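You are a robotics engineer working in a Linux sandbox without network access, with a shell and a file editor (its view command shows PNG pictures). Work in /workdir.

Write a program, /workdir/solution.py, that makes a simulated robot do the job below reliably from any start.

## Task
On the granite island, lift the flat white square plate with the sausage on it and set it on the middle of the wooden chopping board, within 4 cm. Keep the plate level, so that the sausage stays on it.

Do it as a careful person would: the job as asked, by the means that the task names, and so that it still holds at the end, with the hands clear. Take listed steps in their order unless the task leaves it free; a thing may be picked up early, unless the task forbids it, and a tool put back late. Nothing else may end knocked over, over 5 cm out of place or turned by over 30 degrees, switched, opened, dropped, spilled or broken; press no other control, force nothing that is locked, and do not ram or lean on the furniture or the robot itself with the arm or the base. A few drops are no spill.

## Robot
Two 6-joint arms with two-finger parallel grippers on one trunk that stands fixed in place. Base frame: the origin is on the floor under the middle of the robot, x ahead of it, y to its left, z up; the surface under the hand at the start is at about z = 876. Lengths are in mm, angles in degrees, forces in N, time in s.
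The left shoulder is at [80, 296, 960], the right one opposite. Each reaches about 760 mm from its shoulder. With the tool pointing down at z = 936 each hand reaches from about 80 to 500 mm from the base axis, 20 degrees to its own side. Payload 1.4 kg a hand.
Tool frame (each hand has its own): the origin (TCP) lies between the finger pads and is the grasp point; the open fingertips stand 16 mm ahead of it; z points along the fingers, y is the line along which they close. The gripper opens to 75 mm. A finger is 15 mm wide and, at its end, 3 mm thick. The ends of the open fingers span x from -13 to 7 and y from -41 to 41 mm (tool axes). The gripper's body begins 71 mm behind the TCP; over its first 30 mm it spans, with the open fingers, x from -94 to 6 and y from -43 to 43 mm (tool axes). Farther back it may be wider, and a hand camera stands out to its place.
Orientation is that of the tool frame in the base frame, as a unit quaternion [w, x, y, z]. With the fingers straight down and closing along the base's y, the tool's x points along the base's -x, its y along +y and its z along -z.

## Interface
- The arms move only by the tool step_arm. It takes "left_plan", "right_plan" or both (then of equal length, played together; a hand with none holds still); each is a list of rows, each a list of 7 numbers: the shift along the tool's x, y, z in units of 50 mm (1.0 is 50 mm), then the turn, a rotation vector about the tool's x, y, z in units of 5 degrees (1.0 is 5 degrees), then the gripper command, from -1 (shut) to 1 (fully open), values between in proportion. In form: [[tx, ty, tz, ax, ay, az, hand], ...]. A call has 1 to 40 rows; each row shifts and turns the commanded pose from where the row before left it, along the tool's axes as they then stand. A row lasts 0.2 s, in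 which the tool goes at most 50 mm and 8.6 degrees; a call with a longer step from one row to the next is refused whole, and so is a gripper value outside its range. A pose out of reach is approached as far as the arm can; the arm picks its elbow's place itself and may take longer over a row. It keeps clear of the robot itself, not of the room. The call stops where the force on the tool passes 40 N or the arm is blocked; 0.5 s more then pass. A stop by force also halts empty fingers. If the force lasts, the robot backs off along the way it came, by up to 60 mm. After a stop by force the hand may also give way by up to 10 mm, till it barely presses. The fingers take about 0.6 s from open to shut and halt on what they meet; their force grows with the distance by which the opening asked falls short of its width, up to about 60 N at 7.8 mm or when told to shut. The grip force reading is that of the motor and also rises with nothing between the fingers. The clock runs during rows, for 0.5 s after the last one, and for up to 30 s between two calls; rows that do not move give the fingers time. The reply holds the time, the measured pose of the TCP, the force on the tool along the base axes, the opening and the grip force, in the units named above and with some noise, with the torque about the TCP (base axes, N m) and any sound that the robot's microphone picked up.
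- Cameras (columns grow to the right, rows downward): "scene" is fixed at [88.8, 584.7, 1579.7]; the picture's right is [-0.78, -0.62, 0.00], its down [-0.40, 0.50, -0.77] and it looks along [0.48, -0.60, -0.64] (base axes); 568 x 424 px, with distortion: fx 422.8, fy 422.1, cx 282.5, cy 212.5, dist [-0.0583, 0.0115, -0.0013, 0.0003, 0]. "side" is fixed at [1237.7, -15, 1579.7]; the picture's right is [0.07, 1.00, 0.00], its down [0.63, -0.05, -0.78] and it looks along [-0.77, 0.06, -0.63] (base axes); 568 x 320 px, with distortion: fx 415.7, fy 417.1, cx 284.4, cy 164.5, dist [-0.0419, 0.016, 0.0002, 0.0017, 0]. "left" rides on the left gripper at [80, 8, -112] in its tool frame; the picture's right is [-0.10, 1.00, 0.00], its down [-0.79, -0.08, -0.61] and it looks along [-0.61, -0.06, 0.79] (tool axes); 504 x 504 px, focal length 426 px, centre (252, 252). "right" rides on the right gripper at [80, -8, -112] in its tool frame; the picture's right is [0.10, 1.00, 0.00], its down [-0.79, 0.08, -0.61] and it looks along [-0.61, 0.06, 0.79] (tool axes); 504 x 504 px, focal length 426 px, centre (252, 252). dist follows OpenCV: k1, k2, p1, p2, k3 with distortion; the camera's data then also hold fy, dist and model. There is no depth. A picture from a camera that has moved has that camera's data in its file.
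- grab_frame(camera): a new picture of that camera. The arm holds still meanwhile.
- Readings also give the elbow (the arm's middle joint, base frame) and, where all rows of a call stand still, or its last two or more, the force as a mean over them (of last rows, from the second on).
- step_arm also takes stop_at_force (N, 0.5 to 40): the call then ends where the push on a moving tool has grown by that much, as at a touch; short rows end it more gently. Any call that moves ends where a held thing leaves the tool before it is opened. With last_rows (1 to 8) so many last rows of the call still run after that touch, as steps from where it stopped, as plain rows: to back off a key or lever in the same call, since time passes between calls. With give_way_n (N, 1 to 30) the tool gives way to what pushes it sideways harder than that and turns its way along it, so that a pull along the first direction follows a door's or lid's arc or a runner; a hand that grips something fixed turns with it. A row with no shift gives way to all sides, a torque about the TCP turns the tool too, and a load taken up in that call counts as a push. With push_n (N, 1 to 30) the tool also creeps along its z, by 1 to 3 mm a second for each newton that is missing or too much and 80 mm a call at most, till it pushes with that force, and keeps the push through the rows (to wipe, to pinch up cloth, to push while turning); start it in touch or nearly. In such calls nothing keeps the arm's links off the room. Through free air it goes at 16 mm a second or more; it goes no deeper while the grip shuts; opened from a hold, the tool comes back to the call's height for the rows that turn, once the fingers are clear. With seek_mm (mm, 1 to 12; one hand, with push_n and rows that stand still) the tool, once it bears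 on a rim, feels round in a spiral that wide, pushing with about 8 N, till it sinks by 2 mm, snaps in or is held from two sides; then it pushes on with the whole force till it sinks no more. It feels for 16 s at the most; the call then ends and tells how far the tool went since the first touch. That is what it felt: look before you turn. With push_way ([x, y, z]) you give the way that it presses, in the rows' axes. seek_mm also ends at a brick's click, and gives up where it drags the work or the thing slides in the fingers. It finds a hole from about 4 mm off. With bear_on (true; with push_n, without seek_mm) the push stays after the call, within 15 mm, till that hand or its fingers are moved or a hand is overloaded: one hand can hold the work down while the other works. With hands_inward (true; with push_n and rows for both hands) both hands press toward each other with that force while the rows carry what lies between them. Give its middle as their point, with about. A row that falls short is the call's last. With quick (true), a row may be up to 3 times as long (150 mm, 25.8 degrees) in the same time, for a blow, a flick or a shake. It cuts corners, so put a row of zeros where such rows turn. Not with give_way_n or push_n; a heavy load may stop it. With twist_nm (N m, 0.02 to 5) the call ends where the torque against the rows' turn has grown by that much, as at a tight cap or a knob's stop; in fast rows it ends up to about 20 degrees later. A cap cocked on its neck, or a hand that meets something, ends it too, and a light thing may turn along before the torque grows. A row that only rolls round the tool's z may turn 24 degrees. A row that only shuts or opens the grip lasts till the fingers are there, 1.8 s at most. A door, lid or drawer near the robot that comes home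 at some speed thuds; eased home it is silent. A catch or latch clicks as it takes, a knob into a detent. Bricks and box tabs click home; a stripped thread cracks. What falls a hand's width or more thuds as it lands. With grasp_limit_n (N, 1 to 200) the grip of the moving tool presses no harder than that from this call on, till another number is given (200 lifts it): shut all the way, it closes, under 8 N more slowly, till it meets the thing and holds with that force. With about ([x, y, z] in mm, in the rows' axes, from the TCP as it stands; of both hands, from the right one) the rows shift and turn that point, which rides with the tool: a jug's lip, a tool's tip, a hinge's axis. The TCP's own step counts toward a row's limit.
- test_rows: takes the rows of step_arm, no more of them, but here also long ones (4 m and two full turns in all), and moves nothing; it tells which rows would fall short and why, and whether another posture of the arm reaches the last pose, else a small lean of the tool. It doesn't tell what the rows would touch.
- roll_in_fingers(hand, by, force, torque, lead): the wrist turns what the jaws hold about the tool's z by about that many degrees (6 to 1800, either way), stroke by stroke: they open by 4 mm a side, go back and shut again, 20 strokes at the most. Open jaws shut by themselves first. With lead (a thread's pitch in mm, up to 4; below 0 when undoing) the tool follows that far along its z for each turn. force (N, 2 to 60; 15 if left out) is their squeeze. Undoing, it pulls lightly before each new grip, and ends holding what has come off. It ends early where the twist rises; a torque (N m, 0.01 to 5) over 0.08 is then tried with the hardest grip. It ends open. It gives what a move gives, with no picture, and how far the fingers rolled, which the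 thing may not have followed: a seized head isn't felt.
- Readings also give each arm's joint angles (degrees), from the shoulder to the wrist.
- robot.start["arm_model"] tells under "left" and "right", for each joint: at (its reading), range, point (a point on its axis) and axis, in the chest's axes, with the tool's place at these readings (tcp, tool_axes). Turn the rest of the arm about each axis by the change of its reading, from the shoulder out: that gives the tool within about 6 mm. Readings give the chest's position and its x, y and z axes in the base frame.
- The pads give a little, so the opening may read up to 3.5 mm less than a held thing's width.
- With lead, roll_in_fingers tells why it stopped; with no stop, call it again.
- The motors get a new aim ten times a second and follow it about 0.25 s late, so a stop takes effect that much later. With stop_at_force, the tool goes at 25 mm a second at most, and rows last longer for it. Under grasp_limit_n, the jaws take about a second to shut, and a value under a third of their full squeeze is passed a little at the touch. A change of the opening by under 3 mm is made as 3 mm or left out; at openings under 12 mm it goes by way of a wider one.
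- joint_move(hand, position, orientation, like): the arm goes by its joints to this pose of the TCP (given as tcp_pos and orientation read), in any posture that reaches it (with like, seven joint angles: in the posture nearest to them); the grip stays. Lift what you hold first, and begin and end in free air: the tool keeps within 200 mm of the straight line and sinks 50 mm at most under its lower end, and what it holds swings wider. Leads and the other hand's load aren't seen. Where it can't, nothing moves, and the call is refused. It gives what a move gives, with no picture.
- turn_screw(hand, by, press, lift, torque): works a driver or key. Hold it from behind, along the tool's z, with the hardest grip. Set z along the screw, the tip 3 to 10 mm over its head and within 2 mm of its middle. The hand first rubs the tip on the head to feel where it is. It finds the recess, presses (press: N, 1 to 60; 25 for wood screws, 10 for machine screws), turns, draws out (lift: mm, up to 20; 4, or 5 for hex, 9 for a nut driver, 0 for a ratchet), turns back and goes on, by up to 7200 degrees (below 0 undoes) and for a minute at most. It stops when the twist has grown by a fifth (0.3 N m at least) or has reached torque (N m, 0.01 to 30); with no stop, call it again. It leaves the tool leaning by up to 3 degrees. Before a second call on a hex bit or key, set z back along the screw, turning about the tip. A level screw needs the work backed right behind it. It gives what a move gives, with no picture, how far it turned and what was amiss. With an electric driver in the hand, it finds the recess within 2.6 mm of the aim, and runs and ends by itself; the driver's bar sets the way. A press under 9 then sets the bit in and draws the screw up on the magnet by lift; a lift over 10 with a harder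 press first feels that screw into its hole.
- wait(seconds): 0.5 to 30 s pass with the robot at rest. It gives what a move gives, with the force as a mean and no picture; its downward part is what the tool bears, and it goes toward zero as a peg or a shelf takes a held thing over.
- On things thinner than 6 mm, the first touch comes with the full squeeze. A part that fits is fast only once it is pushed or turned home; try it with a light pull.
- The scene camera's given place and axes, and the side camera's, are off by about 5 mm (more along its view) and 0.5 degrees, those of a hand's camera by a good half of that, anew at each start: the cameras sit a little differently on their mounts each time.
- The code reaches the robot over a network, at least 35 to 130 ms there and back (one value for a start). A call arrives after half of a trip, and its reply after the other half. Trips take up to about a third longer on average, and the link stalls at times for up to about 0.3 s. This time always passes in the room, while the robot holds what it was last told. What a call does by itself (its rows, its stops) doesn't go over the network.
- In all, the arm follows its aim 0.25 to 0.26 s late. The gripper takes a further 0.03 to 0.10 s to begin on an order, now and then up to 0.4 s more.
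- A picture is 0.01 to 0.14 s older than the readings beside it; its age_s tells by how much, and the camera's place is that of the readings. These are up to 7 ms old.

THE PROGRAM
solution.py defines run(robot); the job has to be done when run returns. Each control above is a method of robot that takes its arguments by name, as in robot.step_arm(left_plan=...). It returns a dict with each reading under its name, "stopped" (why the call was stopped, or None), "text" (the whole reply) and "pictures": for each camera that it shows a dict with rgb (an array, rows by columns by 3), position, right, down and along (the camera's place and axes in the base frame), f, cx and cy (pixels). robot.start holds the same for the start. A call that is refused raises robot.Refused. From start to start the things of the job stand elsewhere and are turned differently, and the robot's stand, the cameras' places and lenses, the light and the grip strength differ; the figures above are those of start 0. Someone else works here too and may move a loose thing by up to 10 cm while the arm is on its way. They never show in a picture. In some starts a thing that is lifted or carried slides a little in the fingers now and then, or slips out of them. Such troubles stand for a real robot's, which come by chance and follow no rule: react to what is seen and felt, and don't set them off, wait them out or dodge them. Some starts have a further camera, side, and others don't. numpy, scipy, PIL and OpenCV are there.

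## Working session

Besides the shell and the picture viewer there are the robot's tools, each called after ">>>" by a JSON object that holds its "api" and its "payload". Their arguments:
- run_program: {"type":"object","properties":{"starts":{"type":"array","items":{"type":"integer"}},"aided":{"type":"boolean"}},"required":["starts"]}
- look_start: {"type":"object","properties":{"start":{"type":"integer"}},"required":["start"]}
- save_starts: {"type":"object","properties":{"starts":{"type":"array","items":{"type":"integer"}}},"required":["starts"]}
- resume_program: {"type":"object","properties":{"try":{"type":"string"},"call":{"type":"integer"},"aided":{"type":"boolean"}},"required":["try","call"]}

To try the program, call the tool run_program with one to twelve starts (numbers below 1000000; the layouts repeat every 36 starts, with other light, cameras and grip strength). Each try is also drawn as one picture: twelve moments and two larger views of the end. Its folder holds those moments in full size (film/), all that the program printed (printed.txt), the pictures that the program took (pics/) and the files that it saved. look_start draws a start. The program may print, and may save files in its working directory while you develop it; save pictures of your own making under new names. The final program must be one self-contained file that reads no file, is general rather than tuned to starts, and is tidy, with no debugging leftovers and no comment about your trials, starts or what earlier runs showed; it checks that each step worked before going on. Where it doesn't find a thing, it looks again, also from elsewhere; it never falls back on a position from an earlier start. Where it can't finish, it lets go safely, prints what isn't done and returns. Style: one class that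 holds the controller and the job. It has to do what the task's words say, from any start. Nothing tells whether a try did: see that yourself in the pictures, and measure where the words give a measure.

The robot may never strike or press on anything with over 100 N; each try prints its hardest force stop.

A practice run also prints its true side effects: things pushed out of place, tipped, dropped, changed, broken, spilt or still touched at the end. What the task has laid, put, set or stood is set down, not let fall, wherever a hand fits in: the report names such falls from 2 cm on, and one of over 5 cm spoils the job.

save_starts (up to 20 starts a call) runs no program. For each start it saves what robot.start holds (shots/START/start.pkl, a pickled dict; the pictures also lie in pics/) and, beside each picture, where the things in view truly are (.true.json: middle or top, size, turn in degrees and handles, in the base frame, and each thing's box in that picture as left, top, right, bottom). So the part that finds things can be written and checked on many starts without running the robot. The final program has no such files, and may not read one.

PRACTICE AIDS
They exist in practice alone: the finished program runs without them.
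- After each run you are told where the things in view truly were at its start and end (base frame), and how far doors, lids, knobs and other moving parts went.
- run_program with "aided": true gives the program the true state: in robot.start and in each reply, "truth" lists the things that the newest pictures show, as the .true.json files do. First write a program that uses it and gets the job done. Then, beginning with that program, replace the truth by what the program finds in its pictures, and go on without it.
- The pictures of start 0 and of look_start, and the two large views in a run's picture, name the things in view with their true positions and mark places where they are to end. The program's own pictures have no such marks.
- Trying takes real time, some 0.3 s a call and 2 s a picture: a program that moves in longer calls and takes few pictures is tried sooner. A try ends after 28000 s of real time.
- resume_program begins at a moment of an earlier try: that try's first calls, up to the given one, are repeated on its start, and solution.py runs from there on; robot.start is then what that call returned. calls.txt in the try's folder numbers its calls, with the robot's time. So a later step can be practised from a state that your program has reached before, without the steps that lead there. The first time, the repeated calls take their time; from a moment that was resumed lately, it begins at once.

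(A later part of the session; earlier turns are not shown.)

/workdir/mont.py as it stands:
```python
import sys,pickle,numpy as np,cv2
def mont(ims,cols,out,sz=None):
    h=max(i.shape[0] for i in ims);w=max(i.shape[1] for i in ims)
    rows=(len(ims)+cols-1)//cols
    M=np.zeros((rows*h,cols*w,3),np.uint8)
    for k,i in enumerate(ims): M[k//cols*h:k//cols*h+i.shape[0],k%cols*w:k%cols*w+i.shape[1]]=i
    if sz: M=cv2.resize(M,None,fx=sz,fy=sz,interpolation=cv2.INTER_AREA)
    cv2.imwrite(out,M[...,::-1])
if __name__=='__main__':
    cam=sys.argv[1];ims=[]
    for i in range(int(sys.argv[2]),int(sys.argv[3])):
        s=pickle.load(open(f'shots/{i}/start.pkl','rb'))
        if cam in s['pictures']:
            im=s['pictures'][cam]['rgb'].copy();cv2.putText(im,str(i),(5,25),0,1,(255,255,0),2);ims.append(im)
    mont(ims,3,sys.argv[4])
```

```bash
cd /workdir && cat main.py
```

```text
"""Carry the square plate with the sausage to the middle of the chopping board.

The left hand pinches the plate's rim from the side, one finger above and one below.
Poses are pairs (position in mm, 3 x 3 axes as columns) in the base frame. The plate's
frame lies in the middle of its rim plane, the board's in the middle of its top.
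"""
import cv2
import numpy as np
from scipy.ndimage import map_coordinates
from scipy.spatial.transform import Rotation

UP = np.array([0.0, 0.0, 1.0])
FLAT = np.array([1.0, 1.0, 0.0])

COUNTER_Z = 914.0
PLATE_HALF = 113.5
PLATE_POWER = 4.6           # the rim is a superellipse
PLATE_HEIGHT = 22.0
BOARD_HALF = np.array([180.0, 125.0])
BOARD_HEIGHT = 22.0
BOARD_Z = COUNTER_Z + BOARD_HEIGHT
CARRY_Z = BOARD_Z + PLATE_HEIGHT + 17.0

FULL_GAP = 75.0
ENTRY_GAP = 32.0
GRIP_PITCH = 27.0           # the fingers point down along the slope of the rim
GRIP_DEPTH = 26.0           # how far the lower fingertip goes in under the rim
SLANTS = (0, -8, -15, -22)  # slanting the fingers across the rim gives the arm more reach

STRIDE = 70.0               # how far the plate is carried between two looks
LAST_STRETCH = 180.0        # from this near the middle, the plate's foot reaches over the board

# For each joint: degrees of sag under the plate per mm of lever, and degrees of lead lost to friction when unloaded.
SOFTNESS = np.array([0.0, 0.004, 0.0, 0.004, 0.0235, 0.026, 0.022])
FRICTION = np.array([0.2, 0.55, 0.0, 0.4, 0.45, 0.3, 0.3])

FREE_Z = 995.0              # the fingertips clear the things on the counter from here up
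RIGHT_REST = (250.0, -400.0, FREE_Z)
LOOKOUTS = (((330, 200, 1030), 0, 38), ((400, 260, 1140), 15, 45), ((440, 300, 1120), 45, 40))     # place, yaw, pitch

RESTING = (50, 50, 6, 0.5, 0.5, 15)     # doubt about a pose: x, y, z in mm, turns in degrees
LOOSE = (30, 30, 20, 5, 5, 10)
NEAR = (8, 8, 6, 1.5, 1.5, 3)
PINCHED = (4, 3, 3, 4, 4, 4)


class PlateJob:
    def __init__(self, robot):
        self.robot = robot
        self.state = robot.start
        self.arm_model = robot.start["arm_model"]
        self.command = {hand: self.pose(hand) for hand in ("left", "right")}
        self.opening = {hand: FULL_GAP for hand in ("left", "right")}
        self.offset, self.skew = np.zeros(3), np.eye(3)     # from the left hand's read pose to its true one
        self.mounts = {name: np.zeros(3) for name in ("scene", "side") if name in robot.start["pictures"]}
        self.touched = False        # whether the plate may have left the counter
        self.first_hold = None      # the plate's pose in the left hand's frame, as gripped
        self.held = None            # and as last seen
        self.trim = np.zeros(6)     # how much more the loaded hand sags than its joints' figures tell
        self.board = None

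    # Geometry

    @staticmethod
    def turn(degrees):
        return Rotation.from_rotvec(np.radians(degrees)).as_matrix()

    @staticmethod
    def turn_of(matrix):
        return np.degrees(Rotation.from_matrix(matrix).as_rotvec())

    @staticmethod
    def yaw_of(direction):
        return np.degrees(np.arctan2(direction[1], direction[0]))

    @staticmethod
    def limited(vector, length):
        return vector * min(1.0, length / max(np.linalg.norm(vector), 1e-9))

    @staticmethod
    def ramp(values, low, high):
        return np.clip((values - low) / (high - low), 0.0, 1.0)

    def shifted(self, pose, change):
        return pose[0] + change[:3], self.turn(change[3:]) @ pose[1]

    def change(self, start, end):
        """The shift and the turn, six numbers, that lead from one pose to another."""
        return np.r_[end[0] - start[0], self.turn_of(end[1] @ start[1].T)]

    def sideways(self, yaw, pitch):
        """Tool axes with one finger above the other and the camera on the left."""
        return self.turn(yaw * UP) @ self.turn([0, pitch, 0]) @ np.array([[0.0, 0, 1], [1, 0, 0], [0, 1, 0]])

    @staticmethod
    def tilt_of(axes):
        return np.degrees(np.arccos(min(axes[2, 2], 1.0)))

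    def levelling(self, axes, normal=UP):
        """The smallest turn that brings the z of these axes onto the normal."""
        return self.turn(np.degrees(np.cross(axes[:, 2], normal)))

    def facing(self, plate, yaw):
        """The same plate, with its x axis the one of the four that is nearest to the yaw."""
        quarters = np.round((yaw - self.yaw_of(plate[1][:, 0])) / 90)
        return plate[0], plate[1] @ self.turn(90 * quarters * UP)

    @staticmethod
    def outline(thing, count=160):
        """Points round the top edge of the plate or the board, in its own frame, and their outward normals."""
        if thing == "plate":
            angle = np.linspace(0, 2 * np.pi, count, endpoint=False)
            ray = np.c_[np.cos(angle), np.sin(angle)]
            points = PLATE_HALF * ray / np.linalg.norm(ray, PLATE_POWER, axis=1, keepdims=True)
            normals = np.sign(ray) * abs(ray) ** (PLATE_POWER - 1)
            normals /= np.linalg.norm(normals, axis=1, keepdims=True)
        else:
            normals = np.repeat([[1.0, 0], [0, 1], [-1, 0], [0, -1]], count // 4, axis=0)
            along = np.tile(np.linspace(-0.92, 0.92, count // 4), 4)[:, None]
            points = (normals + along * normals[:, ::-1] * [-1, 1]) * BOARD_HALF
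        return np.c_[points, np.zeros(count)], np.c_[normals, np.zeros(count)]

    # Arms

    def pose(self, hand):
        w, x, y, z = self.state[hand + "_orientation"]
        return np.array(self.state[hand + "_tcp_pos"], float), Rotation.from_quat([x, y, z, w]).as_matrix()

    def hand_pose(self):
        position, axes = self.pose("left")
        return position + self.offset, self.skew @ axes

    def correct_hand(self, believed, actual):
        """Mend the left hand's pose so that the plate, where the hand believes it, gets its actual place and tilt."""
        tcp, turn = self.hand_pose()[0], self.levelling(believed[1], actual[1][:, 2])
        self.offset = self.offset + actual[0] - tcp - turn @ (believed[0] - tcp)
        self.skew = turn @ self.skew
        return actual[0], turn @ believed[1]

    def joints(self, hand, angles):
        """A point on each joint's axis, and the axes."""
        model = self.arm_model[hand]
        turn, shift, points, axes = np.eye(3), np.zeros(3), [], []
        for angle, at, point, axis in zip(angles, model["at"], model["point"], model["axis"]):
            points.append(turn @ point + shift)
            axes.append(turn @ axis)
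            step = self.turn(np.array(axis) * (angle - at))
            shift = shift + turn @ (point - step @ point)
            turn = turn @ step
        return np.array(points) + self.state["chest position"], np.array(axes)

    def rows(self, start, end, gaps, step_mm, step_deg, at_least=1):
        """Rows for a straight move between two poses, the opening going from gaps[0] to gaps[1]."""
        shift, spin = end[0] - start[0], self.turn_of(start[1].T @ end[1])
        count = int(np.ceil(max(at_least, np.linalg.norm(shift) / step_mm, np.linalg.norm(spin) / step_deg)))
        rows = []
        for k in range(count):
            axes = start[1] @ self.turn(spin * k / count)
            gap = gaps[0] + (gaps[1] - gaps[0]) * (k + 1) / count
            rows.append([*(shift @ axes / count / 50), *(spin / count / 5), np.clip(2 * gap / FULL_GAP - 1, -1, 1)])
        return np.array(rows).tolist()

    def follow(self, hand, legs, gap=None):
        """Send the commanded pose along legs of (pose, mm a row, degrees a row, least rows). Tells whether it got there."""
        rows, gap = [], self.opening[hand] if gap is None else gap
        for end, *pace in legs:
            rows += self.rows(self.command[hand], end, (self.opening[hand], gap), *pace)
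            self.command[hand], self.opening[hand] = end, gap
        for first in range(0, len(rows), 40):
            self.state = self.robot.step_arm(**{hand + "_plan": rows[first:first + 40]})
            if self.state["stopped"] or "out of reach" in self.state["text"]:
                self.command[hand] = self.pose(hand)
                return False
        return True

    def move(self, hand, position, axes, gap=None, step_mm=35.0, at_least=1, rest=0):
        end = np.array(position, float), axes
        return self.follow(hand, [(end, step_mm, 7.0, at_least), (end, step_mm, 7.0, rest)][:1 + (rest > 0)], gap)

    def as_read(self, pose):
        """What the left hand's pose reads when it truly is the given one."""
        return pose[0] - self.offset, self.skew.T @ pose[1]

    def steer(self, goal, gap=None, step_mm=35.0, tries=1):
        """Move the empty left hand by what it lacks to the true pose, which makes up for sag and friction."""
        for attempt in range(tries):
            lack = self.change(self.pose("left"), self.as_read(goal))
            if attempt and np.linalg.norm(lack[:3]) < 2.0 and np.linalg.norm(lack[3:]) < 1.0:
                break
            lead = self.change(self.pose("left"), self.command["left"])
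            lead[:3] = self.limited(lead[:3], 15.0)
            if not self.move("left", *self.shifted(self.as_read(goal), lead), gap, step_mm):
                return False
        return True

    def haul(self, *goals, unload=False):
        """Move the loaded left hand through goals of (true pose, mm a row), its command leading by sag and friction."""
        here, angles, legs = self.pose("left"), np.array(self.state["left_joint angles"]), []
        for goal, step_mm in goals:
            change = self.change(here, self.as_read(goal))
            count = int(max(np.linalg.norm(change[:3]) / step_mm, np.linalg.norm(change[3:]) / 2)) + 1
            for _ in range(count):
                points, axes = self.joints("left", angles)
                jacobian = np.c_[np.radians(np.cross(axes, here[0] - points)), axes].T
                travel = np.linalg.lstsq(jacobian, change / count, rcond=None)[0]
                sag = SOFTNESS * np.cross(axes, here[0] + here[1] @ self.held[0] - points)[:, 2]
                lead = sag + (FRICTION + 0.15 * abs(sag)) * np.clip(travel * count / 0.3, -1, 1)
                here, angles = self.shifted(here, change / count), angles + travel
                legs.append((self.shifted(here, jacobian @ lead + self.trim), 19, 2.5, 1))
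        if self.follow("left", legs + [(here, 8, 1.5, 1)] * unload):
            self.trim += 0.8 * self.change(self.pose("left"), here)
            return True
        if "blocked" in self.state["text"] and self.pinching():
            # The hand had arrived, far under its command. That pose is now the command, and the hand has sunk from it.
            self.command["left"] = here
        return False

    def reachable(self, *poses):
        rows, start = [], self.command["left"]
        for pose in poses:
            rows += self.rows(start, self.as_read(pose), (ENTRY_GAP, ENTRY_GAP), 200.0, 45.0)
            start = self.as_read(pose)
        return "short" not in self.robot.test_rows(left_plan=rows)["text"]

    def pinching(self):
        return 0.8 < self.state["left_finger_gap"] < 10.0

    # Pictures

    @staticmethod
    def project(view, points):
        local = (points - view["position"]) @ view["axes"]
        depth = np.maximum(local[:, 2], 1.0)
        x, y = local[:, 0] / depth, local[:, 1] / depth
        k1, k2, p1, p2, k3 = view["dist"]
        r2 = np.minimum(x * x + y * y, 1.5)
        scale = 1 + r2 * (k1 + r2 * (k2 + r2 * k3))
        u = x * scale + 2 * p1 * x * y + p2 * (r2 + 2 * x * x)
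        v = y * scale + 2 * p2 * x * y + p1 * (r2 + 2 * y * y)
        return np.c_[u, v] * view["focal"] + view["centre"]

    @staticmethod
    def sample(image, pixels):
        return map_coordinates(image, [pixels[..., 1], pixels[..., 0]], order=1, mode="constant")

    def look(self, camera):
        return self.make_view(camera, self.robot.grab_frame(camera=camera)["pictures"][camera])

    def make_view(self, camera, picture):
        """A picture's camera data, its maps of china, wood and sausage colour, and where the robot hides nothing."""
        rgb = cv2.GaussianBlur(picture["rgb"].astype(np.float32), (0, 0), 0.8) + 4
        red, green, blue = np.log(rgb).transpose(2, 0, 1)
        level = rgb / np.percentile(rgb[..., 1], 98.5)
        white = self.ramp(abs(red - blue), 0.32, 0.2) * self.ramp(level.min(2), 0.45, 0.65)
        wood = (self.ramp(red - blue, 0.15, 0.3) * self.ramp(2 * green - red - blue, -0.14, -0.03)
                * self.ramp(level[..., 1], 0.3, 0.45))
        view = {"camera": camera,
                "position": np.array(picture["position"], float),
                "axes": np.c_[picture["right"], picture["down"], picture["along"]],
                "focal": np.array([picture["f"], picture.get("fy", picture["f"])]),
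                "centre": np.array([picture["cx"], picture["cy"]]) - 0.5,
                "dist": picture.get("dist", np.zeros(5)),
                "colour": {"plate": white, "board": wood},
                "contrast": {"plate": level[..., 2], "board": 0.5 * wood},
                "meat": self.ramp(red - green, 0.3, 0.5) * self.ramp(level[..., 0], 0.3, 0.45),
                "clear": np.ones(red.shape, np.float32)}
        for hand in ("left", "right"):
            self.hide_arm(view, hand)
        if camera == "left":
            view["position"] = self.hand_pose()[0] + self.skew @ (view["position"] - self.pose("left")[0])
            view["axes"] = self.skew @ view["axes"]
        else:
            view["position"] += self.mounts[camera]
        return view

    def hide(self, view, points, margin):
        """Mark the hull of these points as hidden."""
        if ((points - view["position"]) @ view["axes"][:, 2]).min() > 5:
            hull = cv2.convexHull(self.project(view, points).clip(-5000, 5000).astype(np.int32))
            cv2.fillConvexPoly(view["clear"], hull, 0)
            cv2.polylines(view["clear"], [hull], True, 0, 2 * margin)

    def hide_arm(self, view, hand):
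        tcp, axes = self.pose(hand)
        own = view["camera"] == hand
        finger = np.array([(-4, 0, 16), (4, 0, 16), (-4, 3, 16), (4, 3, 16), (-22, 0, 0), (5, 0, -5),
                           (-75, 0, -50), (-8, 0, -60), (-70, 33, -48), (-8, 33, -48), (-8, 33, -60)], float)
        finger[:, 1] += self.state[hand + "_finger_gap"] / 2
        body = np.array([(x, y, z) for x in (-94, 6) for y in (-55, 55) for z in (-62, -90)], float)
        for part in (finger, finger * [1, -1, 1], body):
            self.hide(view, tcp + part @ axes.T, 10 if own else 4)
        if own:
            return
        joints = self.joints(hand, self.state[hand + "_joint angles"])[0]
        motor, lens = tcp + axes @ [-44, 0, -100], tcp + axes @ [90, 0, -120]
        for start, end, radius in ((joints[0], joints[3], 45), (joints[3], joints[4], 45), (joints[4], joints[5], 45),
                                   (joints[6], motor, 42), (motor, lens, 22)):
            points = np.linspace(start, end, 12)
< truncated lines 300-349 >
...r = np.concatenate([points * scale for scale in np.linspace(0.1, 0.9, 9)])
        slack = np.zeros(len(points))
        if thing == "board":
            # On a side that faces the camera, the wood ends at the top or at the foot, as the light falls.
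            facing = (((view["position"] - centre) @ axes - points) * normals).sum(1) > 0
            top, points = points, points - np.outer(facing, UP) * BOARD_HEIGHT / 2
            slack = np.linalg.norm(np.subtract(*(self.project(view, centre + p @ axes.T) for p in (top, points))), axis=1)
        prior = np.array(doubt, float) ** -2

        def posed(change):
            turn = axes @ self.turn(change[3:]) @ axes.T
            return pivot + turn @ (centre - pivot) + axes @ change[:3], turn @ axes

        def drawn(change, local):
            position, turned = posed(change)
            return self.project(view, position + local @ turned.T)

        change = np.zeros(6)
        for radius in np.maximum(reach * 0.7 ** np.arange(12), 4.0 + min(slack.max(), 12.0)):
            pixels = drawn(change, points)
            outward = (drawn(change, points + np.cross(UP, normals)) - pixels)[:, ::-1] * [-1, 1]
            outward *= np.sign(((drawn(change, points + normals) - pixels) * outward).sum(1, keepdims=True))
            outward /= np.maximum(np.linalg.norm(outward, axis=1, keepdims=True), 1e-9)
            steps, trust = self.find_edges(view, thing, pixels, outward, radius)
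            edges = pixels + steps[:, None] * outward
            for _ in range(3):
                pixels = drawn(change, points)
                miss = ((edges - pixels) * outward).sum(1)
                miss -= np.clip(miss, -slack, slack)
                slope = np.stack([((drawn(change + 0.05 * d, points) - pixels) * outward).sum(1) / 0.05 for d in np.eye(6)], 1)
                weight = trust / (1 + (4 * miss / radius) ** 2) ** 2 / (max(radius / 4, 2.0) + slack) ** 2
                change += np.linalg.solve(slope.T @ (slope * weight[:, None]) + np.diag(prior),
                                          slope.T @ (weight * miss) - prior * change)
        visible = self.sample(view["clear"], pixels) > 0.99
        good = visible & (trust > 0.3) & (abs(miss) < 2.5)
        face = drawn(change, inner)
        shown = self.sample(view["clear"], face)
        fill, meat = ((self.sample(image, face) * shown).sum() / max(shown.sum(), 1.0)
                      for image in (view["colour"][thing], view["meat"]))
        agree = good.sum() / max(visible.sum(), 1)
        return {"pose": posed(change), "support": good.mean(), "agree": agree, "fill": fill, "meat": meat, "pix": pixels, "good": good,
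                "valid": agree > 0.55 and good.mean() > 0.15}

    def find(self, view, thing, hint):
        """Search a whole picture for the thing, also where the hint puts it. Gives its pose or None."""
        fixed = view["camera"] in self.mounts
        doubt = RESTING if fixed and thing == "board" else LOOSE
        height = COUNTER_Z + PLATE_HEIGHT if hint is None else hint[0][2]
        best, least = None, 0.3
        for guess in ([] if hint is None else [hint]) + self.candidates(view, thing, height):
            fit = self.fit(view, thing, guess, doubt, 12 if fixed else 30)
            right_colour = fit["fill"] > 0.35 and fit["meat"] > 0.1 if thing == "plate" else fit["fill"] > 0.8
            if right_colour and fit["valid"] and fit["support"] > max(least, 0.45 - 0.15 * (fit["agree"] > 0.85)):
                best, least = fit["pose"], fit["support"] + 0.04
        return best

    def settle(self, view, pose, height):
        """The pose of a thing that is known to lie level at this height, found along its line of sight."""
        turn = self.levelling(pose[1])
        ray = pose[0] - view["position"]
        if view["camera"] not in self.mounts:
            ray = turn @ ray
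        return view["position"] + ray * (height - view["position"][2]) / ray[2], turn @ pose[1]

    def observe(self, cameras, hint=None):
        """Gives the plate's pose and the board's as these cameras see them, or None for one that isn't seen."""
        plates, boards = [], []
        for camera in cameras:
            view = self.look(camera)
            plate = self.find(view, "plate", hint)
            if plate is not None:
                rim = self.outline("plate")[0]
                self.hide(view, plate[0] + np.r_[rim, 0.75 * rim - PLATE_HEIGHT * UP] @ plate[1].T, 4)
                if camera not in self.mounts:
                    plate = self.settle(view, plate, self.floor_under(plate[0]) + PLATE_HEIGHT)
                elif not self.touched:
                    # The plate on the counter tells how far the camera sits off its given place.
                    actual = plates[0] if plates else self.settle(view, plate, COUNTER_Z + PLATE_HEIGHT)
                    self.mounts[camera] += actual[0] - plate[0]
                    view["position"] += actual[0] - plate[0]
                    plate = actual
                plates.append(self.facing(plate, self.yaw_of((plates or [plate])[0][1][:, 0])))
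            board = self.find(view, "board", self.board)
            if board is not None:
                boards.append(self.settle(view, board, BOARD_Z))
        plate = board = None
        if plates:
            plate = np.mean([p[0] for p in plates], 0), Rotation.from_matrix([p[1] for p in plates]).mean().as_matrix()
        if boards:
            board = self.board = np.mean([b[0] for b in boards], 0), boards[0][1]
        return plate, board

    def floor_under(self, point):
        on_board = self.board is not None and (abs((point - self.board[0]) @ self.board[1])[:2] < BOARD_HALF).all()
        return BOARD_Z if on_board else COUNTER_Z

    # The job

    def rise(self, hand):
        position, axes = self.command[hand]
        if position[2] < FREE_Z:
            self.move(hand, [*position[:2], FREE_Z], axes)

    def go_to_lookout(self, place, yaw, pitch):
        self.rise("left")
        self.move("left", place, self.sideways(yaw, pitch), ENTRY_GAP)
        lead = self.change(self.pose("left"), self.command["left"])
        if np.linalg.norm(lead[:3]) > 15 or np.linalg.norm(lead[3:]) > 3:
            # The free hand follows closely, so the command was reckoned wrongly after a stop.
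            self.command["left"] = self.pose("left")

    def survey(self):
        """Find the resting plate and the board. If one is hidden, the left arm moves and its camera looks too."""
        plate, board = self.observe(self.mounts)
        for lookout in LOOKOUTS:
            for cameras in (self.mounts, ["left"]):
                if plate is not None and board is not None:
                    return plate
                if cameras is self.mounts:
                    self.go_to_lookout(*lookout)
                plate, board = (old if new is None else new for old, new in zip((plate, board), self.observe(cameras)))
        return None if board is None else plate

    def easy_yaw(self, point):
        """The way that the fingers point when the arm reaches this point at ease."""
        return np.clip(self.yaw_of(point - [0, 240, 0]), -20, 15)

    def entry_pose(self, plate, slant, depth, height):
        """The hand's pose with the lower fingertip depth inside the rim and height over the plate's foot."""
        centre, axes = plate
        tool = axes @ self.sideways(0, GRIP_PITCH) @ self.turn([0, slant, 0])
        return centre + axes @ [depth - PLATE_HALF, 0, height - PLATE_HEIGHT] - tool @ [0, -ENTRY_GAP / 2 - 3, 16], tool

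    def view_pose(self, plate, slant):
        """The hand's pose from which its camera sees most of the plate."""
        yaw = self.yaw_of(plate[1][:, 0]) + slant
        return plate[0] + self.turn((yaw - 10) * UP) @ [-165, 55, 125], self.sideways(yaw, 38)

    def choose_grip(self, plate):
        """The plate with its x axis pointing in from the side to grip, and the fingers' slant; or None."""
        plate = self.facing(plate, self.easy_yaw(plate[0]))
        for quarter in (0, -90, 90):
            turned = plate[0], plate[1] @ self.turn(quarter * UP)
            for slant in SLANTS:
                position, axes = self.entry_pose(turned, slant, GRIP_DEPTH + 10, 0)
                lifting = position + 120 * UP, self.turn(-10 * turned[1][:, 1]) @ axes
                if self.reachable(self.view_pose(turned, slant), self.entry_pose(turned, slant, -22, 28), (position, axes), lifting):
                    return turned, slant
        return None

    def pick(self, plate):
        self.go_to_lookout(*LOOKOUTS[0])
        grip = self.choose_grip(plate)
        if grip is None or not self.steer(self.view_pose(*grip)):
            return False
        plate, slant = grip
        seen = self.find(self.look("left"), "plate", plate)
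        if seen is None or np.linalg.norm(seen[0] - plate[0]) > 50:
            return False
        plate = self.correct_hand(self.facing(seen, self.yaw_of(plate[1][:, 0])), plate)
        for depth, height, step_mm, tries in ((-22, 28, 30, 1), (-12, 5, 12, 3), (GRIP_DEPTH, 1.5, 8, 2)):
            if not self.steer(self.entry_pose(plate, slant, depth, height), ENTRY_GAP, step_mm, tries):
                return False
            fit = self.fit(self.look("left"), "plate", plate, NEAR, 25)
            if not fit["valid"]:
                return False
            plate = self.correct_hand(fit["pose"], plate)
        self.touched = True
        aim, axes = self.command["left"]
        self.move("left", aim - 9 * axes[:, 1] + 3 * axes[:, 2], axes, 0.0, at_least=5, rest=3)
        if not self.pinching():
            return False
        self.held = self.first_hold = self.in_hand(plate)
        held = self.check_hold()
        self.first_hold = self.held
        return held

    def in_hand(self, plate):
        tcp, axes = self.hand_pose()
        return (plate[0] - tcp) @ axes, axes.T @ plate[1]

    def held_plate(self, held=None):
        tcp, axes = self.hand_pose()
        centre, turned = held or self.held
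        return tcp + axes @ centre, axes @ turned

    def check_hold(self):
        if not self.pinching():
            return False
        view, least = self.look("left"), 0.1
        for held, reach in ((self.first_hold, 8), (self.first_hold, 40), (self.held, 8), (self.held, 40)):
            fit = self.fit(view, "plate", self.held_plate(held), PINCHED, reach, self.hand_pose()[0])
            if fit["support"] > least and fit["agree"] > 0.45:
                self.held, least = self.in_hand(fit["pose"]), fit["support"] + 0.03
        return True

    def hand_for(self, centre, yaw):
        """The hand's pose that holds the plate level there."""
        axes = self.turn(yaw * UP) @ self.held[1].T
        return centre - axes @ self.held[0], axes

    def carry(self):
        """Lift the plate and bring it toward the board, a stride at a time, watched by all cameras.

        Tells whether it is near enough to be landed on the board's middle in one move.
        """
        self.trim, stops = np.zeros(6), 0
        spot, axes = self.held_plate()
        yaw = self.yaw_of(axes[:, 0])
        for _ in range(25):
            centre, axes = self.held_plate()
            way = (self.board[0] - centre) * FLAT
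            spare = np.linalg.norm(way) - LAST_STRETCH * (1 + stops)
            lifted = centre[2] > CARRY_Z - 12 and self.tilt_of(axes) < 4
            if spare < 10 and (lifted or stops):
                return True
            if lifted:
                share = spare / np.ceil((spare - 10) / STRIDE) / np.linalg.norm(way)
                spot, yaw = centre + share * way, yaw + share * (self.landing_yaw() - yaw)
            stops += not self.haul((self.hand_for([*spot[:2], min(CARRY_Z, centre[2] + 28)], yaw), 14 if lifted else 6))
            if not self.check_hold():
                return False
            believed = self.held_plate()
            if believed[0][2] > BOARD_Z + 10:
                plate = self.observe(self.mounts, believed)[0]
                if plate is not None and np.linalg.norm(plate[0] - believed[0]) < 40:
                    self.correct_hand(believed, plate)
        return False

    def landing_yaw(self):
        return self.easy_yaw(self.board[0]) - self.yaw_of(self.hand_for(np.zeros(3), 0)[1][:, 2])

    def set_down(self, spot, yaw):
        """Bring the plate over the spot, lower it level, and take the arm's lift off it till the hand bears down a little."""
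        centre, axes = self.held_plate()
        climb = 0.07 * min(np.linalg.norm((spot - centre)[:2]), LAST_STRETCH)       # the arm droops as it stretches
        self.haul((self.hand_for([*centre[:2], max(centre[2], CARRY_Z - 4)], self.yaw_of(axes[:, 0])), 6),
                  (self.hand_for([*spot[:2], CARRY_Z + climb], yaw), 16),
                  (self.hand_for([*spot[:2], self.floor_under(spot) + PLATE_HEIGHT], yaw), 5), unload=True)
        for _ in range(5):
            aim, axes = self.command["left"]
            press = self.pose("left")[0][2] - aim[2]
            if press > 3:
                break
            self.move("left", aim - (7 - press) * UP, axes, step_mm=4)

    def let_go(self):
        position, axes = self.pose("left")
        self.held = None
        self.move("left", position + 7 * axes[:, 1], self.command["left"][1], ENTRY_GAP, at_least=5, rest=2)

    def withdraw(self):
        aim, axes = self.command["left"]
        back = np.cross(UP, np.cross(UP, axes[:, 1]))
        back /= np.linalg.norm(back)
        if aim[2] < FREE_Z:
            self.move("left", aim + 50 * back + 4 * UP, axes, step_mm=10)
            self.move("left", aim + 70 * back + 90 * UP, axes, step_mm=25)

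    def placed(self, plate):
        return np.linalg.norm((plate[0] - self.board[0])[:2]) < 25 and self.tilt_of(plate[1]) < 4

    def work(self):
        self.rise("right")
        self.move("right", RIGHT_REST, self.command["right"][1])
        plate = self.survey()
        for _ in range(5):
            if plate is None or self.placed(plate):
                break
            if self.pick(plate):
                if self.carry():
                    self.set_down(self.board[0], self.landing_yaw())
                elif self.pinching():
                    centre, axes = self.held_plate()
                    self.set_down(centre, self.yaw_of(axes[:, 0]))
            if self.opening["left"] == 0:
                self.let_go()
            self.withdraw()
            self.go_to_lookout(*LOOKOUTS[0])
            plate = self.survey()
        if plate is None:
            print("Not done: the plate with the sausage or the board could not be found.")
        elif not self.placed(plate):
            print("Not done: the plate is not on the middle of the board.")
        else:
            print(f"Done: the plate stands {np.linalg.norm((plate[0] - self.board[0])[:2]):.0f} mm from the board's middle.")


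def run(robot):
    PlateJob(robot).work()
```

```bash
cd /workdir && cat tail.py && cat summ.py && cat rep.py && ls runs | tail -20
```

```text
import pickle, inspect
np.set_printoptions(precision=1, suppress=True, linewidth=220)
LOG = []
NO_SIDE = True
def say(*a): LOG.append(' '.join(str(x) for x in a))
class Dev(PlateJob):
    log = []; moves = []
    def tr(s, r, name='square plate'):
        for t in r.get('truth', []) or []:
            if t['name'] == name:
                return 'TRUE', t.get('centre', t.get('top')), t['yaw'], t.get('tilt')
        return ()
    def follow(s, hand, *a, **k):
        ok = super().follow(hand, *a, **k)
        p, R = s.pose(hand); c, C = s.command[hand]; st = s.state
        s.moves.append(dict(hand=hand, ok=ok, command=s.command[hand], sent=s.command[hand], trim=s.trim.copy(), held=s.held, offset=s.offset, state={k: v for k, v in st.items() if k != 'pictures'}))
        who = [f.function for f in inspect.stack()[1:5] if f.function not in ('steer', 'move', 'haul')][0]
        say(f"{who} {hand[0]} t{st['time']}", p.round(), 'lag', (p - c).round(), f"trim{s.trim[2]:.0f} oz{s.offset[2]:.0f}", s.turn_of(R @ C.T).round(), 'Fz', st[hand + '_ft_force'][2], 'gap', st[hand + '_finger_gap'], st[hand + '_grasp_force'], '' if ok else 'FAIL ' + str(st['stopped']),
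              [l for l in st['text'].split('\n') if any(w in l for w in ('sound', 'reach', 'heard', 'thud', 'slip'))] or '')
        return ok
    def look(s, camera):
        r = s.robot.grab_frame(camera=camera)
        s.raw = r
        s.log.append(dict(tag=str(len(s.log)), pics={camera: r['pictures'][camera]}, state={k: v for k, v in s.state.items() if k != 'pictures'}, skew=s.skew, offset=s.offset, mounts={k: v.copy() for k, v in s.mounts.items()}, held=s.held, truth=r.get('truth'), fits=[]))
        return s.make_view(camera, r['pictures'][camera])
    def show(s, view, thing, f):
        x = ''
        if view['camera'] == 'left' and thing == 'plate':
            p, R = s.hand_pose(); x = f"tool {((f['pose'][0]-p)@R).round()}"
            if s.first_hold is not None and s.held is not None: x += f" d{s.turn_of(s.first_hold[1].T @ R.T @ f['pose'][1])}"
        say(f"   #{len(s.log)-1} {view['camera']} {thing}", f['pose'][0].round(), s.turn_of(f['pose'][1]), f"s{f['support']:.2f} a{f['agree']:.2f}", '' if f['valid'] else 'INVALID', x, *s.tr(s.raw, 'square plate' if thing == 'plate' else 'board'))
    def fit(s, view, thing, guess, doubt, reach, pivot=None):
        f = super().fit(view, thing, guess, doubt, reach, pivot)
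        s.log[-1]['fits'].append(dict(f, thing=thing, guess=guess, doubt=doubt, reach=reach, pivot=pivot))
        if inspect.stack()[1].function == 'pick': s.show(view, thing, f)
        s.view = view
        return f
    def check_hold(s):
        ok = super().check_hold()
        if ok:
            fs = s.log[-1]['fits']; hp = s.held_plate()[0]
            f = min(fs, key=lambda f: np.linalg.norm(f['pose'][0] - hp)); s.show(s.view, 'plate', f)
            if np.linalg.norm(f['pose'][0] - hp) > .01: say('   HOLD UNSEEN')
        return ok
    def choose_grip(s, plate):
        g = super().choose_grip(plate); say('grip', g and (round(s.yaw_of(g[0][1][:, 0])), g[1])); return g
    def find(s, view, thing, hint):
        p = super().find(view, thing, hint)
        if p is None: say(f"   #{len(s.log)-1} {view['camera']} {thing} NOT FOUND", *s.tr(s.raw, 'square plate' if thing == 'plate' else 'board'))
        else: s.show(view, thing, [f for f in s.log[-1]['fits'] if f['pose'] is p][0])
        return p
def run(robot):
    if NO_SIDE: robot.start['pictures'].pop('side', None)
    d = Dev(robot)
    try: d.work()
    finally:
        open('dev.txt','w').write('\n'.join(LOG)+'\n')
        pickle.dump(dict(log=d.log, moves=d.moves, arm_model=d.arm_model), open('log.pkl', 'wb'))
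import sys,glob,re,pickle,numpy as np
for d in sorted(glob.glob(f'runs/{sys.argv[1]}_*'),key=lambda d:int(d.split('start')[1])):
    try: t=open(d+'/dev.txt').read().split('\n')
    except: print(d,'no log'); continue
    zs=[];tl=[];ph='';fl=[]
    for l in t:
        if l[:1].isalpha(): ph=l.split()[0]
        g=re.search(r'left plate.*TRUE \[(.*?)\] (\S+) (\S+)',l)
        if g and ph=='carry': zs.append(round(float(g[1].split(',')[2]))-925);tl.append(g[3])
        if 'FAIL' in l or "['" in l: fl.append(l[:14]+l[l.find('gap'):][:110])
    tools=[np.array(g.split(),float) for l in t for g in re.findall(r'tool \[(.*?)\] d',l)]
    print(d[5:],'picks',sum(l.startswith('grip') for l in t),'unseen',sum('UNSEEN' in l for l in t),'notfound',sum('NOT FOUND' in l for l in t),'slide',np.ptp(tools,axis=0) if tools else '','z',*zs,'tilt',''.join(str(x) if len(str(x))==1 else f'({x})' for x in tl))
    for f in fl: print('     ',f)
def rep(old,new,path='main.py'):
    s=open(path).read();assert s.count(old)==1,(s.count(old),old);open(path,'w').write(s.replace(old,new))
def between(a,b,new,path='main.py'):
    s=open(path).read();i=s.index(a);k=s.index(b,i);open(path,'w').write(s[:i]+new+s[k:])
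020_start50
020_start51
020_start52
020_start53
020_start54
021_start40
022_start55
022_start56
022_start57
022_start58
022_start60
022_start61
022_start62
022_start63
023_start40
023_start56
023_start60
024_start40
024_start56
024_start60
```

```bash
cd /workdir && sed -n 296,352p main.py
```

```text
        for start, end, radius in ((joints[0], joints[3], 45), (joints[3], joints[4], 45), (joints[4], joints[5], 45),
                                   (joints[6], motor, 42), (motor, lens, 22)):
            points = np.linspace(start, end, 12)
            for pixel, depth in zip(self.project(view, points), (points - view["position"]) @ view["axes"][:, 2]):
                if depth > 60 and abs(pixel).max() < 5000:
                    cv2.circle(view["clear"], (int(pixel[0]), int(pixel[1])), int(radius * view["focal"][0] / depth), 0, -1)

    def candidates(self, view, thing, height):
        """Likely level poses of the thing, from sliding its shape over the picture as seen from above."""
        cell = 6.0
        xs, ys = np.arange(150, 1200, cell), np.arange(-600, 850, cell)
        grid = np.stack([*np.meshgrid(xs, ys), np.full((len(ys), len(xs)), height)], -1)
        pixels = self.project(view, grid.reshape(-1, 3)).reshape(len(ys), len(xs), 2)
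        seen = self.sample(view["clear"], pixels) * ((grid - view["position"]) @ view["axes"][:, 2] > 30)
        match = (2 * self.sample(view["colour"][thing], pixels) - 1) * seen
        edge = self.outline(thing)[0]
        size = int(np.linalg.norm(edge, axis=1).max() / cell) + 9
        yaws = np.arange(-40, 50, 10) if thing == "plate" else np.arange(-90, 90, 6)
        scores = []
        for yaw in yaws:
            inside = np.zeros((2 * size + 1, 2 * size + 1), np.float32)
            cv2.fillConvexPoly(inside, np.rint((edge @ self.turn(yaw * UP).T)[:, :2] / cell + size).astype(np.int32), 1)
            ring = cv2.dilate(inside, np.ones((9, 9))) - inside
            kernel = inside / inside.sum() - 0.5 * ring / ring.sum()
            scores.append(cv2.filter2D(match, -1, kernel, borderType=cv2.BORDER_CONSTANT))
        score, best_yaw = np.max(scores, 0), yaws[np.argmax(scores, 0)]
        if thing == "plate":
            score += 2 * np.minimum(cv2.blur(self.sample(view["meat"], pixels) * seen, (17, 17)), 0.25) - 0.3
        found = []
        while len(found) < 4 and score.max() > 0.1:
            best = np.unravel_index(score.argmax(), score.shape)
            found.append((grid[best], self.turn(best_yaw[best] * UP)))
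            score[np.linalg.norm(grid - grid[best], axis=2) < 90] = -1
        return found

    def find_edges(self, view, thing, pixels, outward, radius):
        """Along each outward line, the step to the thing's clearest edge and how far it can be trusted."""
        steps = np.arange(-radius, radius + 0.1, 0.5)
        out = outward[:, None]
        line = pixels[:, None] + steps[:, None] * out
        contrast, colour = view["contrast"][thing], view["colour"][thing]
        drop = self.sample(contrast, line - 1.5 * out) - self.sample(contrast, line + 1.5 * out)
        drop *= self.sample(colour, line - 3 * out) * (self.sample(view["clear"], line + 2 * out) > 0.99)
        drop *= 1 - 0.7 * self.sample(colour, line + 4 * out)
        pick = (drop * (1 - 0.5 * (steps / radius) ** 2)).argmax(1)
        return steps[pick], self.ramp(drop[np.arange(len(pick)), pick], 0.04, 0.15)

    def fit(self, view, thing, guess, doubt, reach, pivot=None):
        """Pull the thing's outline onto the picture's edges, searching up to reach pixels from the guess."""
        centre, axes = guess
        pivot = centre if pivot is None else pivot
        points, normals = self.outline(thing)
        inner = np.concatenate([points * scale for scale in np.linspace(0.1, 0.9, 9)])
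        slack = np.zeros(len(points))
        if thing == "board":
            # On a side that faces the camera, the wood ends at the top or at the foot, as the light falls.
            facing = (((view["position"] - centre) @ axes - points) * normals).sum(1) > 0
```

```bash
cd /workdir && cat runs/024_start40/dev.txt | cut -c1-220; ls runs/024_start40; cat runs/024_start40/printed.txt; cat showlog.py
```

```text
rise r t1.4 [ 400. -300.  993.] lag [-0. -0. -2.] trim0 oz0 [0. 0. 0.] Fz -3.4 gap 74.9 0.1  
work r t3.2 [ 250. -401.  994.] lag [-0. -1. -1.] trim0 oz0 [-0.  1. -0.] Fz 2.2 gap 74.9 0.1  
   #0 scene plate [ 626. -131.  938.] [-0.2  0.6  0.9] s1.00 a1.00   TRUE [628.0, -137.0, 925.0] 90.0 0
   #0 scene board [830. 253. 936.] [ 0.2  0.  82.1] s1.00 a1.00   TRUE [836.0, 243.0, 936.0] 82.0 None
rise l t4.9 [300. 242. 990.] lag [-1.  1. -5.] trim0 oz0 [ 0.  1. -0.] Fz -2.6 gap 74.9 0.2  
go_to_lookout l t9.0 [ 330.  201. 1031.] lag [0. 1. 1.] trim0 oz0 [0. 0. 0.] Fz 1.5 gap 31.7 0.1  
grip (1, -8)
pick l t11.3 [ 484.  -27. 1063.] lag [1. 4. 3.] trim0 oz0 [-1. -1.  1.] Fz 0.3 gap 31.7 0.1  
   #1 left plate [ 626. -158.  956.] [-8.4 -0.4  1.6] s0.59 a0.89  tool [-112.    7.  191.] TRUE [628.0, -137.0, 925.0] 90.0 0
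pick l t13.4 [ 482. -143.  966.] lag [-1.  3.  2.] trim0 oz-1 [ 0.  0. -0.] Fz 1.6 gap 31.7 0.1  
   #2 left plate [ 621. -137.  938.] [-0.7  0.5  0.3] s0.48 a1.00  tool [ 12.  41. 136.] TRUE [628.0, -137.0, 925.0] 90.0 0
pick l t14.5 [ 489. -149.  953.] lag [-3.  0.  8.] trim0 oz-4 [-0. -0. -0.] Fz 1.2 gap 31.7 0.1  
pick l t15.2 [ 491. -148.  950.] lag [-2. -3. 12.] trim0 oz-4 [-1. -1.  0.] Fz 3.9 gap 31.4 0.1  
pick l t16.0 [ 491. -148.  950.] lag [-2. -5. 15.] trim0 oz-4 [-2. -2.  0.] Fz 0.1 gap 31.4 0.0  
   #3 left plate [ 627. -128.  936.] [0.1 0.1 0.6] s0.44 a0.95  tool [ 20.  50. 122.] TRUE [628.0, -137.0, 925.0] 90.0 0
pick l t17.9 [ 525. -149.  950.] lag [ -8. -10.  21.] trim0 oz-4 [-2. -2. -1.] Fz 2.8 gap 31.4 0.0  
pick l t18.7 [ 529. -149.  950.] lag [ -8. -12.  18.] trim0 oz-4 [-2. -1. -1.] Fz 2.0 gap 31.4 0.0  
   #4 left plate [ 625. -130.  936.] [ 0.1 -0.3  0.9] s0.38 a1.00  tool [17. 36. 89.] TRUE [628.0, -137.0, 925.0] 90.0 0
pick l t20.9 [ 532. -146.  941.] lag [-3. -7. 19.] trim0 oz-4 [-2. -2. -0.] Fz 1.8 gap 2.9 52.8  
   #5 left plate [ 628. -132.  938.] [ 0.5  0.8 -0.3] s0.28 a0.85  tool [10. 46. 85.] d[ 0.5  0.8 -1.1] TRUE [633.0, -137.0, 926.0] 90.0 1
carry l t23.5 [ 534. -150.  981.] lag [ -7.  -3. -57.] trim0 oz-4 [ 5.  7. -3.] Fz -7.7 gap 2.9 53.1  
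   #6 left plate [ 631. -135.  979.] [-0.2  0.3 -0. ] s0.26 a0.80  tool [11. 44. 86.] d[0.1 1.1 0.6] TRUE [636.0, -141.0, 961.0] 90.0 1
   #7 scene plate [ 633. -135.  974.] [-0.5  1.6  0.2] s0.92 a0.99   TRUE [636.0, -141.0, 961.0] 90.0 1
   #7 scene board [830. 253. 936.] [ 0.1  0.  82.1] s1.00 a1.00   TRUE [836.0, 243.0, 936.0] 82.0 None
carry l t25.7 [564. -98. 970.] lag [ -8.  -2. -65.] trim-11 oz-8 [ 6.  8. -2.] Fz -4.9 gap 2.9 52.7  
   #8 left plate [663. -80. 964.] [-0.3  0.9  1.1] s0.27 a0.84  tool [12. 44. 86.] d[0.  1.3 0.8] TRUE [664.0, -90.0, 949.0] 91.0 1
   #9 scene plate [661. -84. 961.] [-0.2  1.3  1.1] s0.92 a1.00   TRUE [664.0, -90.0, 949.0] 91.0 1
   #9 scene board [830. 253. 936.] [ 0.1  0.  82.1] s1.00 a1.00   TRUE [836.0, 243.0, 936.0] 82.0 None
carry l t27.5 [566. -93. 980.] lag [ -8.  -7. -67.] trim-3 oz-10 [ 5.  8. -3.] Fz -2.6 gap 2.9 53.0  
   #10 left plate [663. -80. 974.] [ 0.  -0.3  0.9] s0.25 a0.78  tool [12. 45. 86.] d[0.1 1.3 0.8] TRUE [667.0, -86.0, 962.0] 91.0 1
   #11 scene plate [664. -80. 974.] [-0.2 -0.1  1.1] s0.92 a1.00   TRUE [667.0, -86.0, 962.0] 91.0 1
   #11 scene board [830. 253. 936.] [ 0.1  0.  82.1] s1.00 a1.00   TRUE [836.0, 243.0, 936.0] 82.0 None
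carry l t29.8 [595. -39. 981.] lag [ -8.  -3. -68.] trim-2 oz-10 [ 5.  9. -2.] Fz -5.2 gap 2.9 53.0  
   #12 left plate [693. -23. 973.] [-0.3  0.3  2.5] s0.26 a0.82  tool [12. 44. 86.] d[0.  1.5 1.1] TRUE [695.0, -31.0, 960.0] 92.0 1
   #13 scene plate [692. -24. 971.] [-0.4  1.1  2.3] s0.92 a1.00   TRUE [695.0, -31.0, 960.0] 92.0 1
   #13 scene board [830. 253. 936.] [ 0.1  0.  82.1] s0.88 a1.00   TRUE [836.0, 243.0, 936.0] 82.0 None
carry l t32.0 [625.  17. 983.] lag [ -9.  -3. -71.] trim-1 oz-11 [ 5. 10. -1.] Fz -4.1 gap 2.9 52.5  
   #14 left plate [721.  34. 975.] [-0.  -0.1  4. ] s0.27 a0.84  tool [12. 44. 86.] d[0.1 1.4 0.8] TRUE [725.0, 27.0, 962.0] 94.0 1
   #15 scene plate [721.  34. 974.] [-0.5  0.5  4.2] s0.91 a1.00   TRUE [725.0, 27.0, 962.0] 94.0 1
   #15 scene board [830. 253. 936.] [ 0.1  0.  82. ] s0.79 a1.00   TRUE [836.0, 243.0, 936.0] 82.0 None
carry l t34.7 [650.  72. 969.] lag [0. 0. 0.] trim-1 oz-11 [0. 0. 0.] Fz -1.1 gap 2.9 53.4 FAIL stopped in row 5 (left hand): the arm was blocked; the commanded pose is now the measured one 
   #16 left plate [747.  89. 957.] [0.1 2.4 3.7] s0.28 a0.87  tool [ 9. 46. 86.] d[-1.   0.8 -0.5] TRUE [751.0, 81.0, 950.0] 93.0 2
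   #17 scene plate [747.  89. 961.] [-0.4  2.4  3. ] s0.91 a1.00   TRUE [751.0, 81.0, 950.0] 93.0 2
   #17 scene board [830. 253. 936.] [ 0.1  0.  81.9] s0.72 a1.00   TRUE [836.0, 243.0, 936.0] 82.0 None
set_down l t42.6 [737. 231. 966.] lag [3. 2. 4.] trim-1 oz-8 [ 1. -1. -0.] Fz -2.6 gap 2.9 53.0  
let_go l t44.5 [740. 234. 979.] lag [0. 1. 6.] trim-4 oz-8 [ 0. -1.  0.] Fz 0.3 gap 31.9 0.0  
withdraw l t46.3 [700. 216. 977.] lag [6. 5. 0.] trim-4 oz-8 [-0. -1.  0.] Fz 0.8 gap 31.7 0.1  
withdraw l t47.7 [ 679.  205. 1052.] lag [  3.   2. -11.] trim-4 oz-8 [ 0.  1. -0.] Fz -1.3 gap 31.9 0.1  
go_to_lookout l t50.2 [ 333.  200. 1031.] lag [ 3. -0.  1.] trim-4 oz-8 [-0. -0.  0.] Fz 1.9 gap 31.9 0.1  
   #18 scene plate [833. 256. 957.] [0.5 0.9 7.2] s1.00 a1.00   TRUE [838.0, 246.0, 947.0] 97.0 0
   #18 scene board [831. 252. 936.] [ 0.1  0.  82.1] s0.83 a0.99   TRUE [836.0, 243.0, 936.0] 82.0 None
calls.txt
dev.txt
film
film.png
log.pkl
pics
printed.txt
solution.py
Done: the plate stands 4 mm from the board's middle.
import sys,pickle,cv2,numpy as np
from mont import mont
L=pickle.load(open(sys.argv[1]+'/log.pkl','rb'))['log'];ims=[]
for k in map(int,sys.argv[3].split(',')):
    e=L[k]
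    for c,p in e['pics'].items():
        im=p['rgb'].copy()
        for th in('plate','board'):
            fs=[f for f in e['fits'] if f['thing']==th]
            if fs:
                f=max(fs,key=lambda f:f['support']+f['valid'])
                for u,g in zip(f['pix'],f['good']):
                    if abs(u).max()<2000: cv2.circle(im,(int(u[0]+.5),int(u[1]+.5)),1,(0,255,0) if g else (0,0,255),-1)
        if c in('left','right') and abs(p['right'][2])>abs(p['down'][2]): im=np.rot90(im,1 if p['right'][2]>0 else -1)
        im=np.ascontiguousarray(im);cv2.putText(im,e['tag']+' '+c,(5,20),0,.7,(255,255,0),2);ims.append(im)
mont(ims,int(sys.argv[2]),'v/a.png',.8)
```

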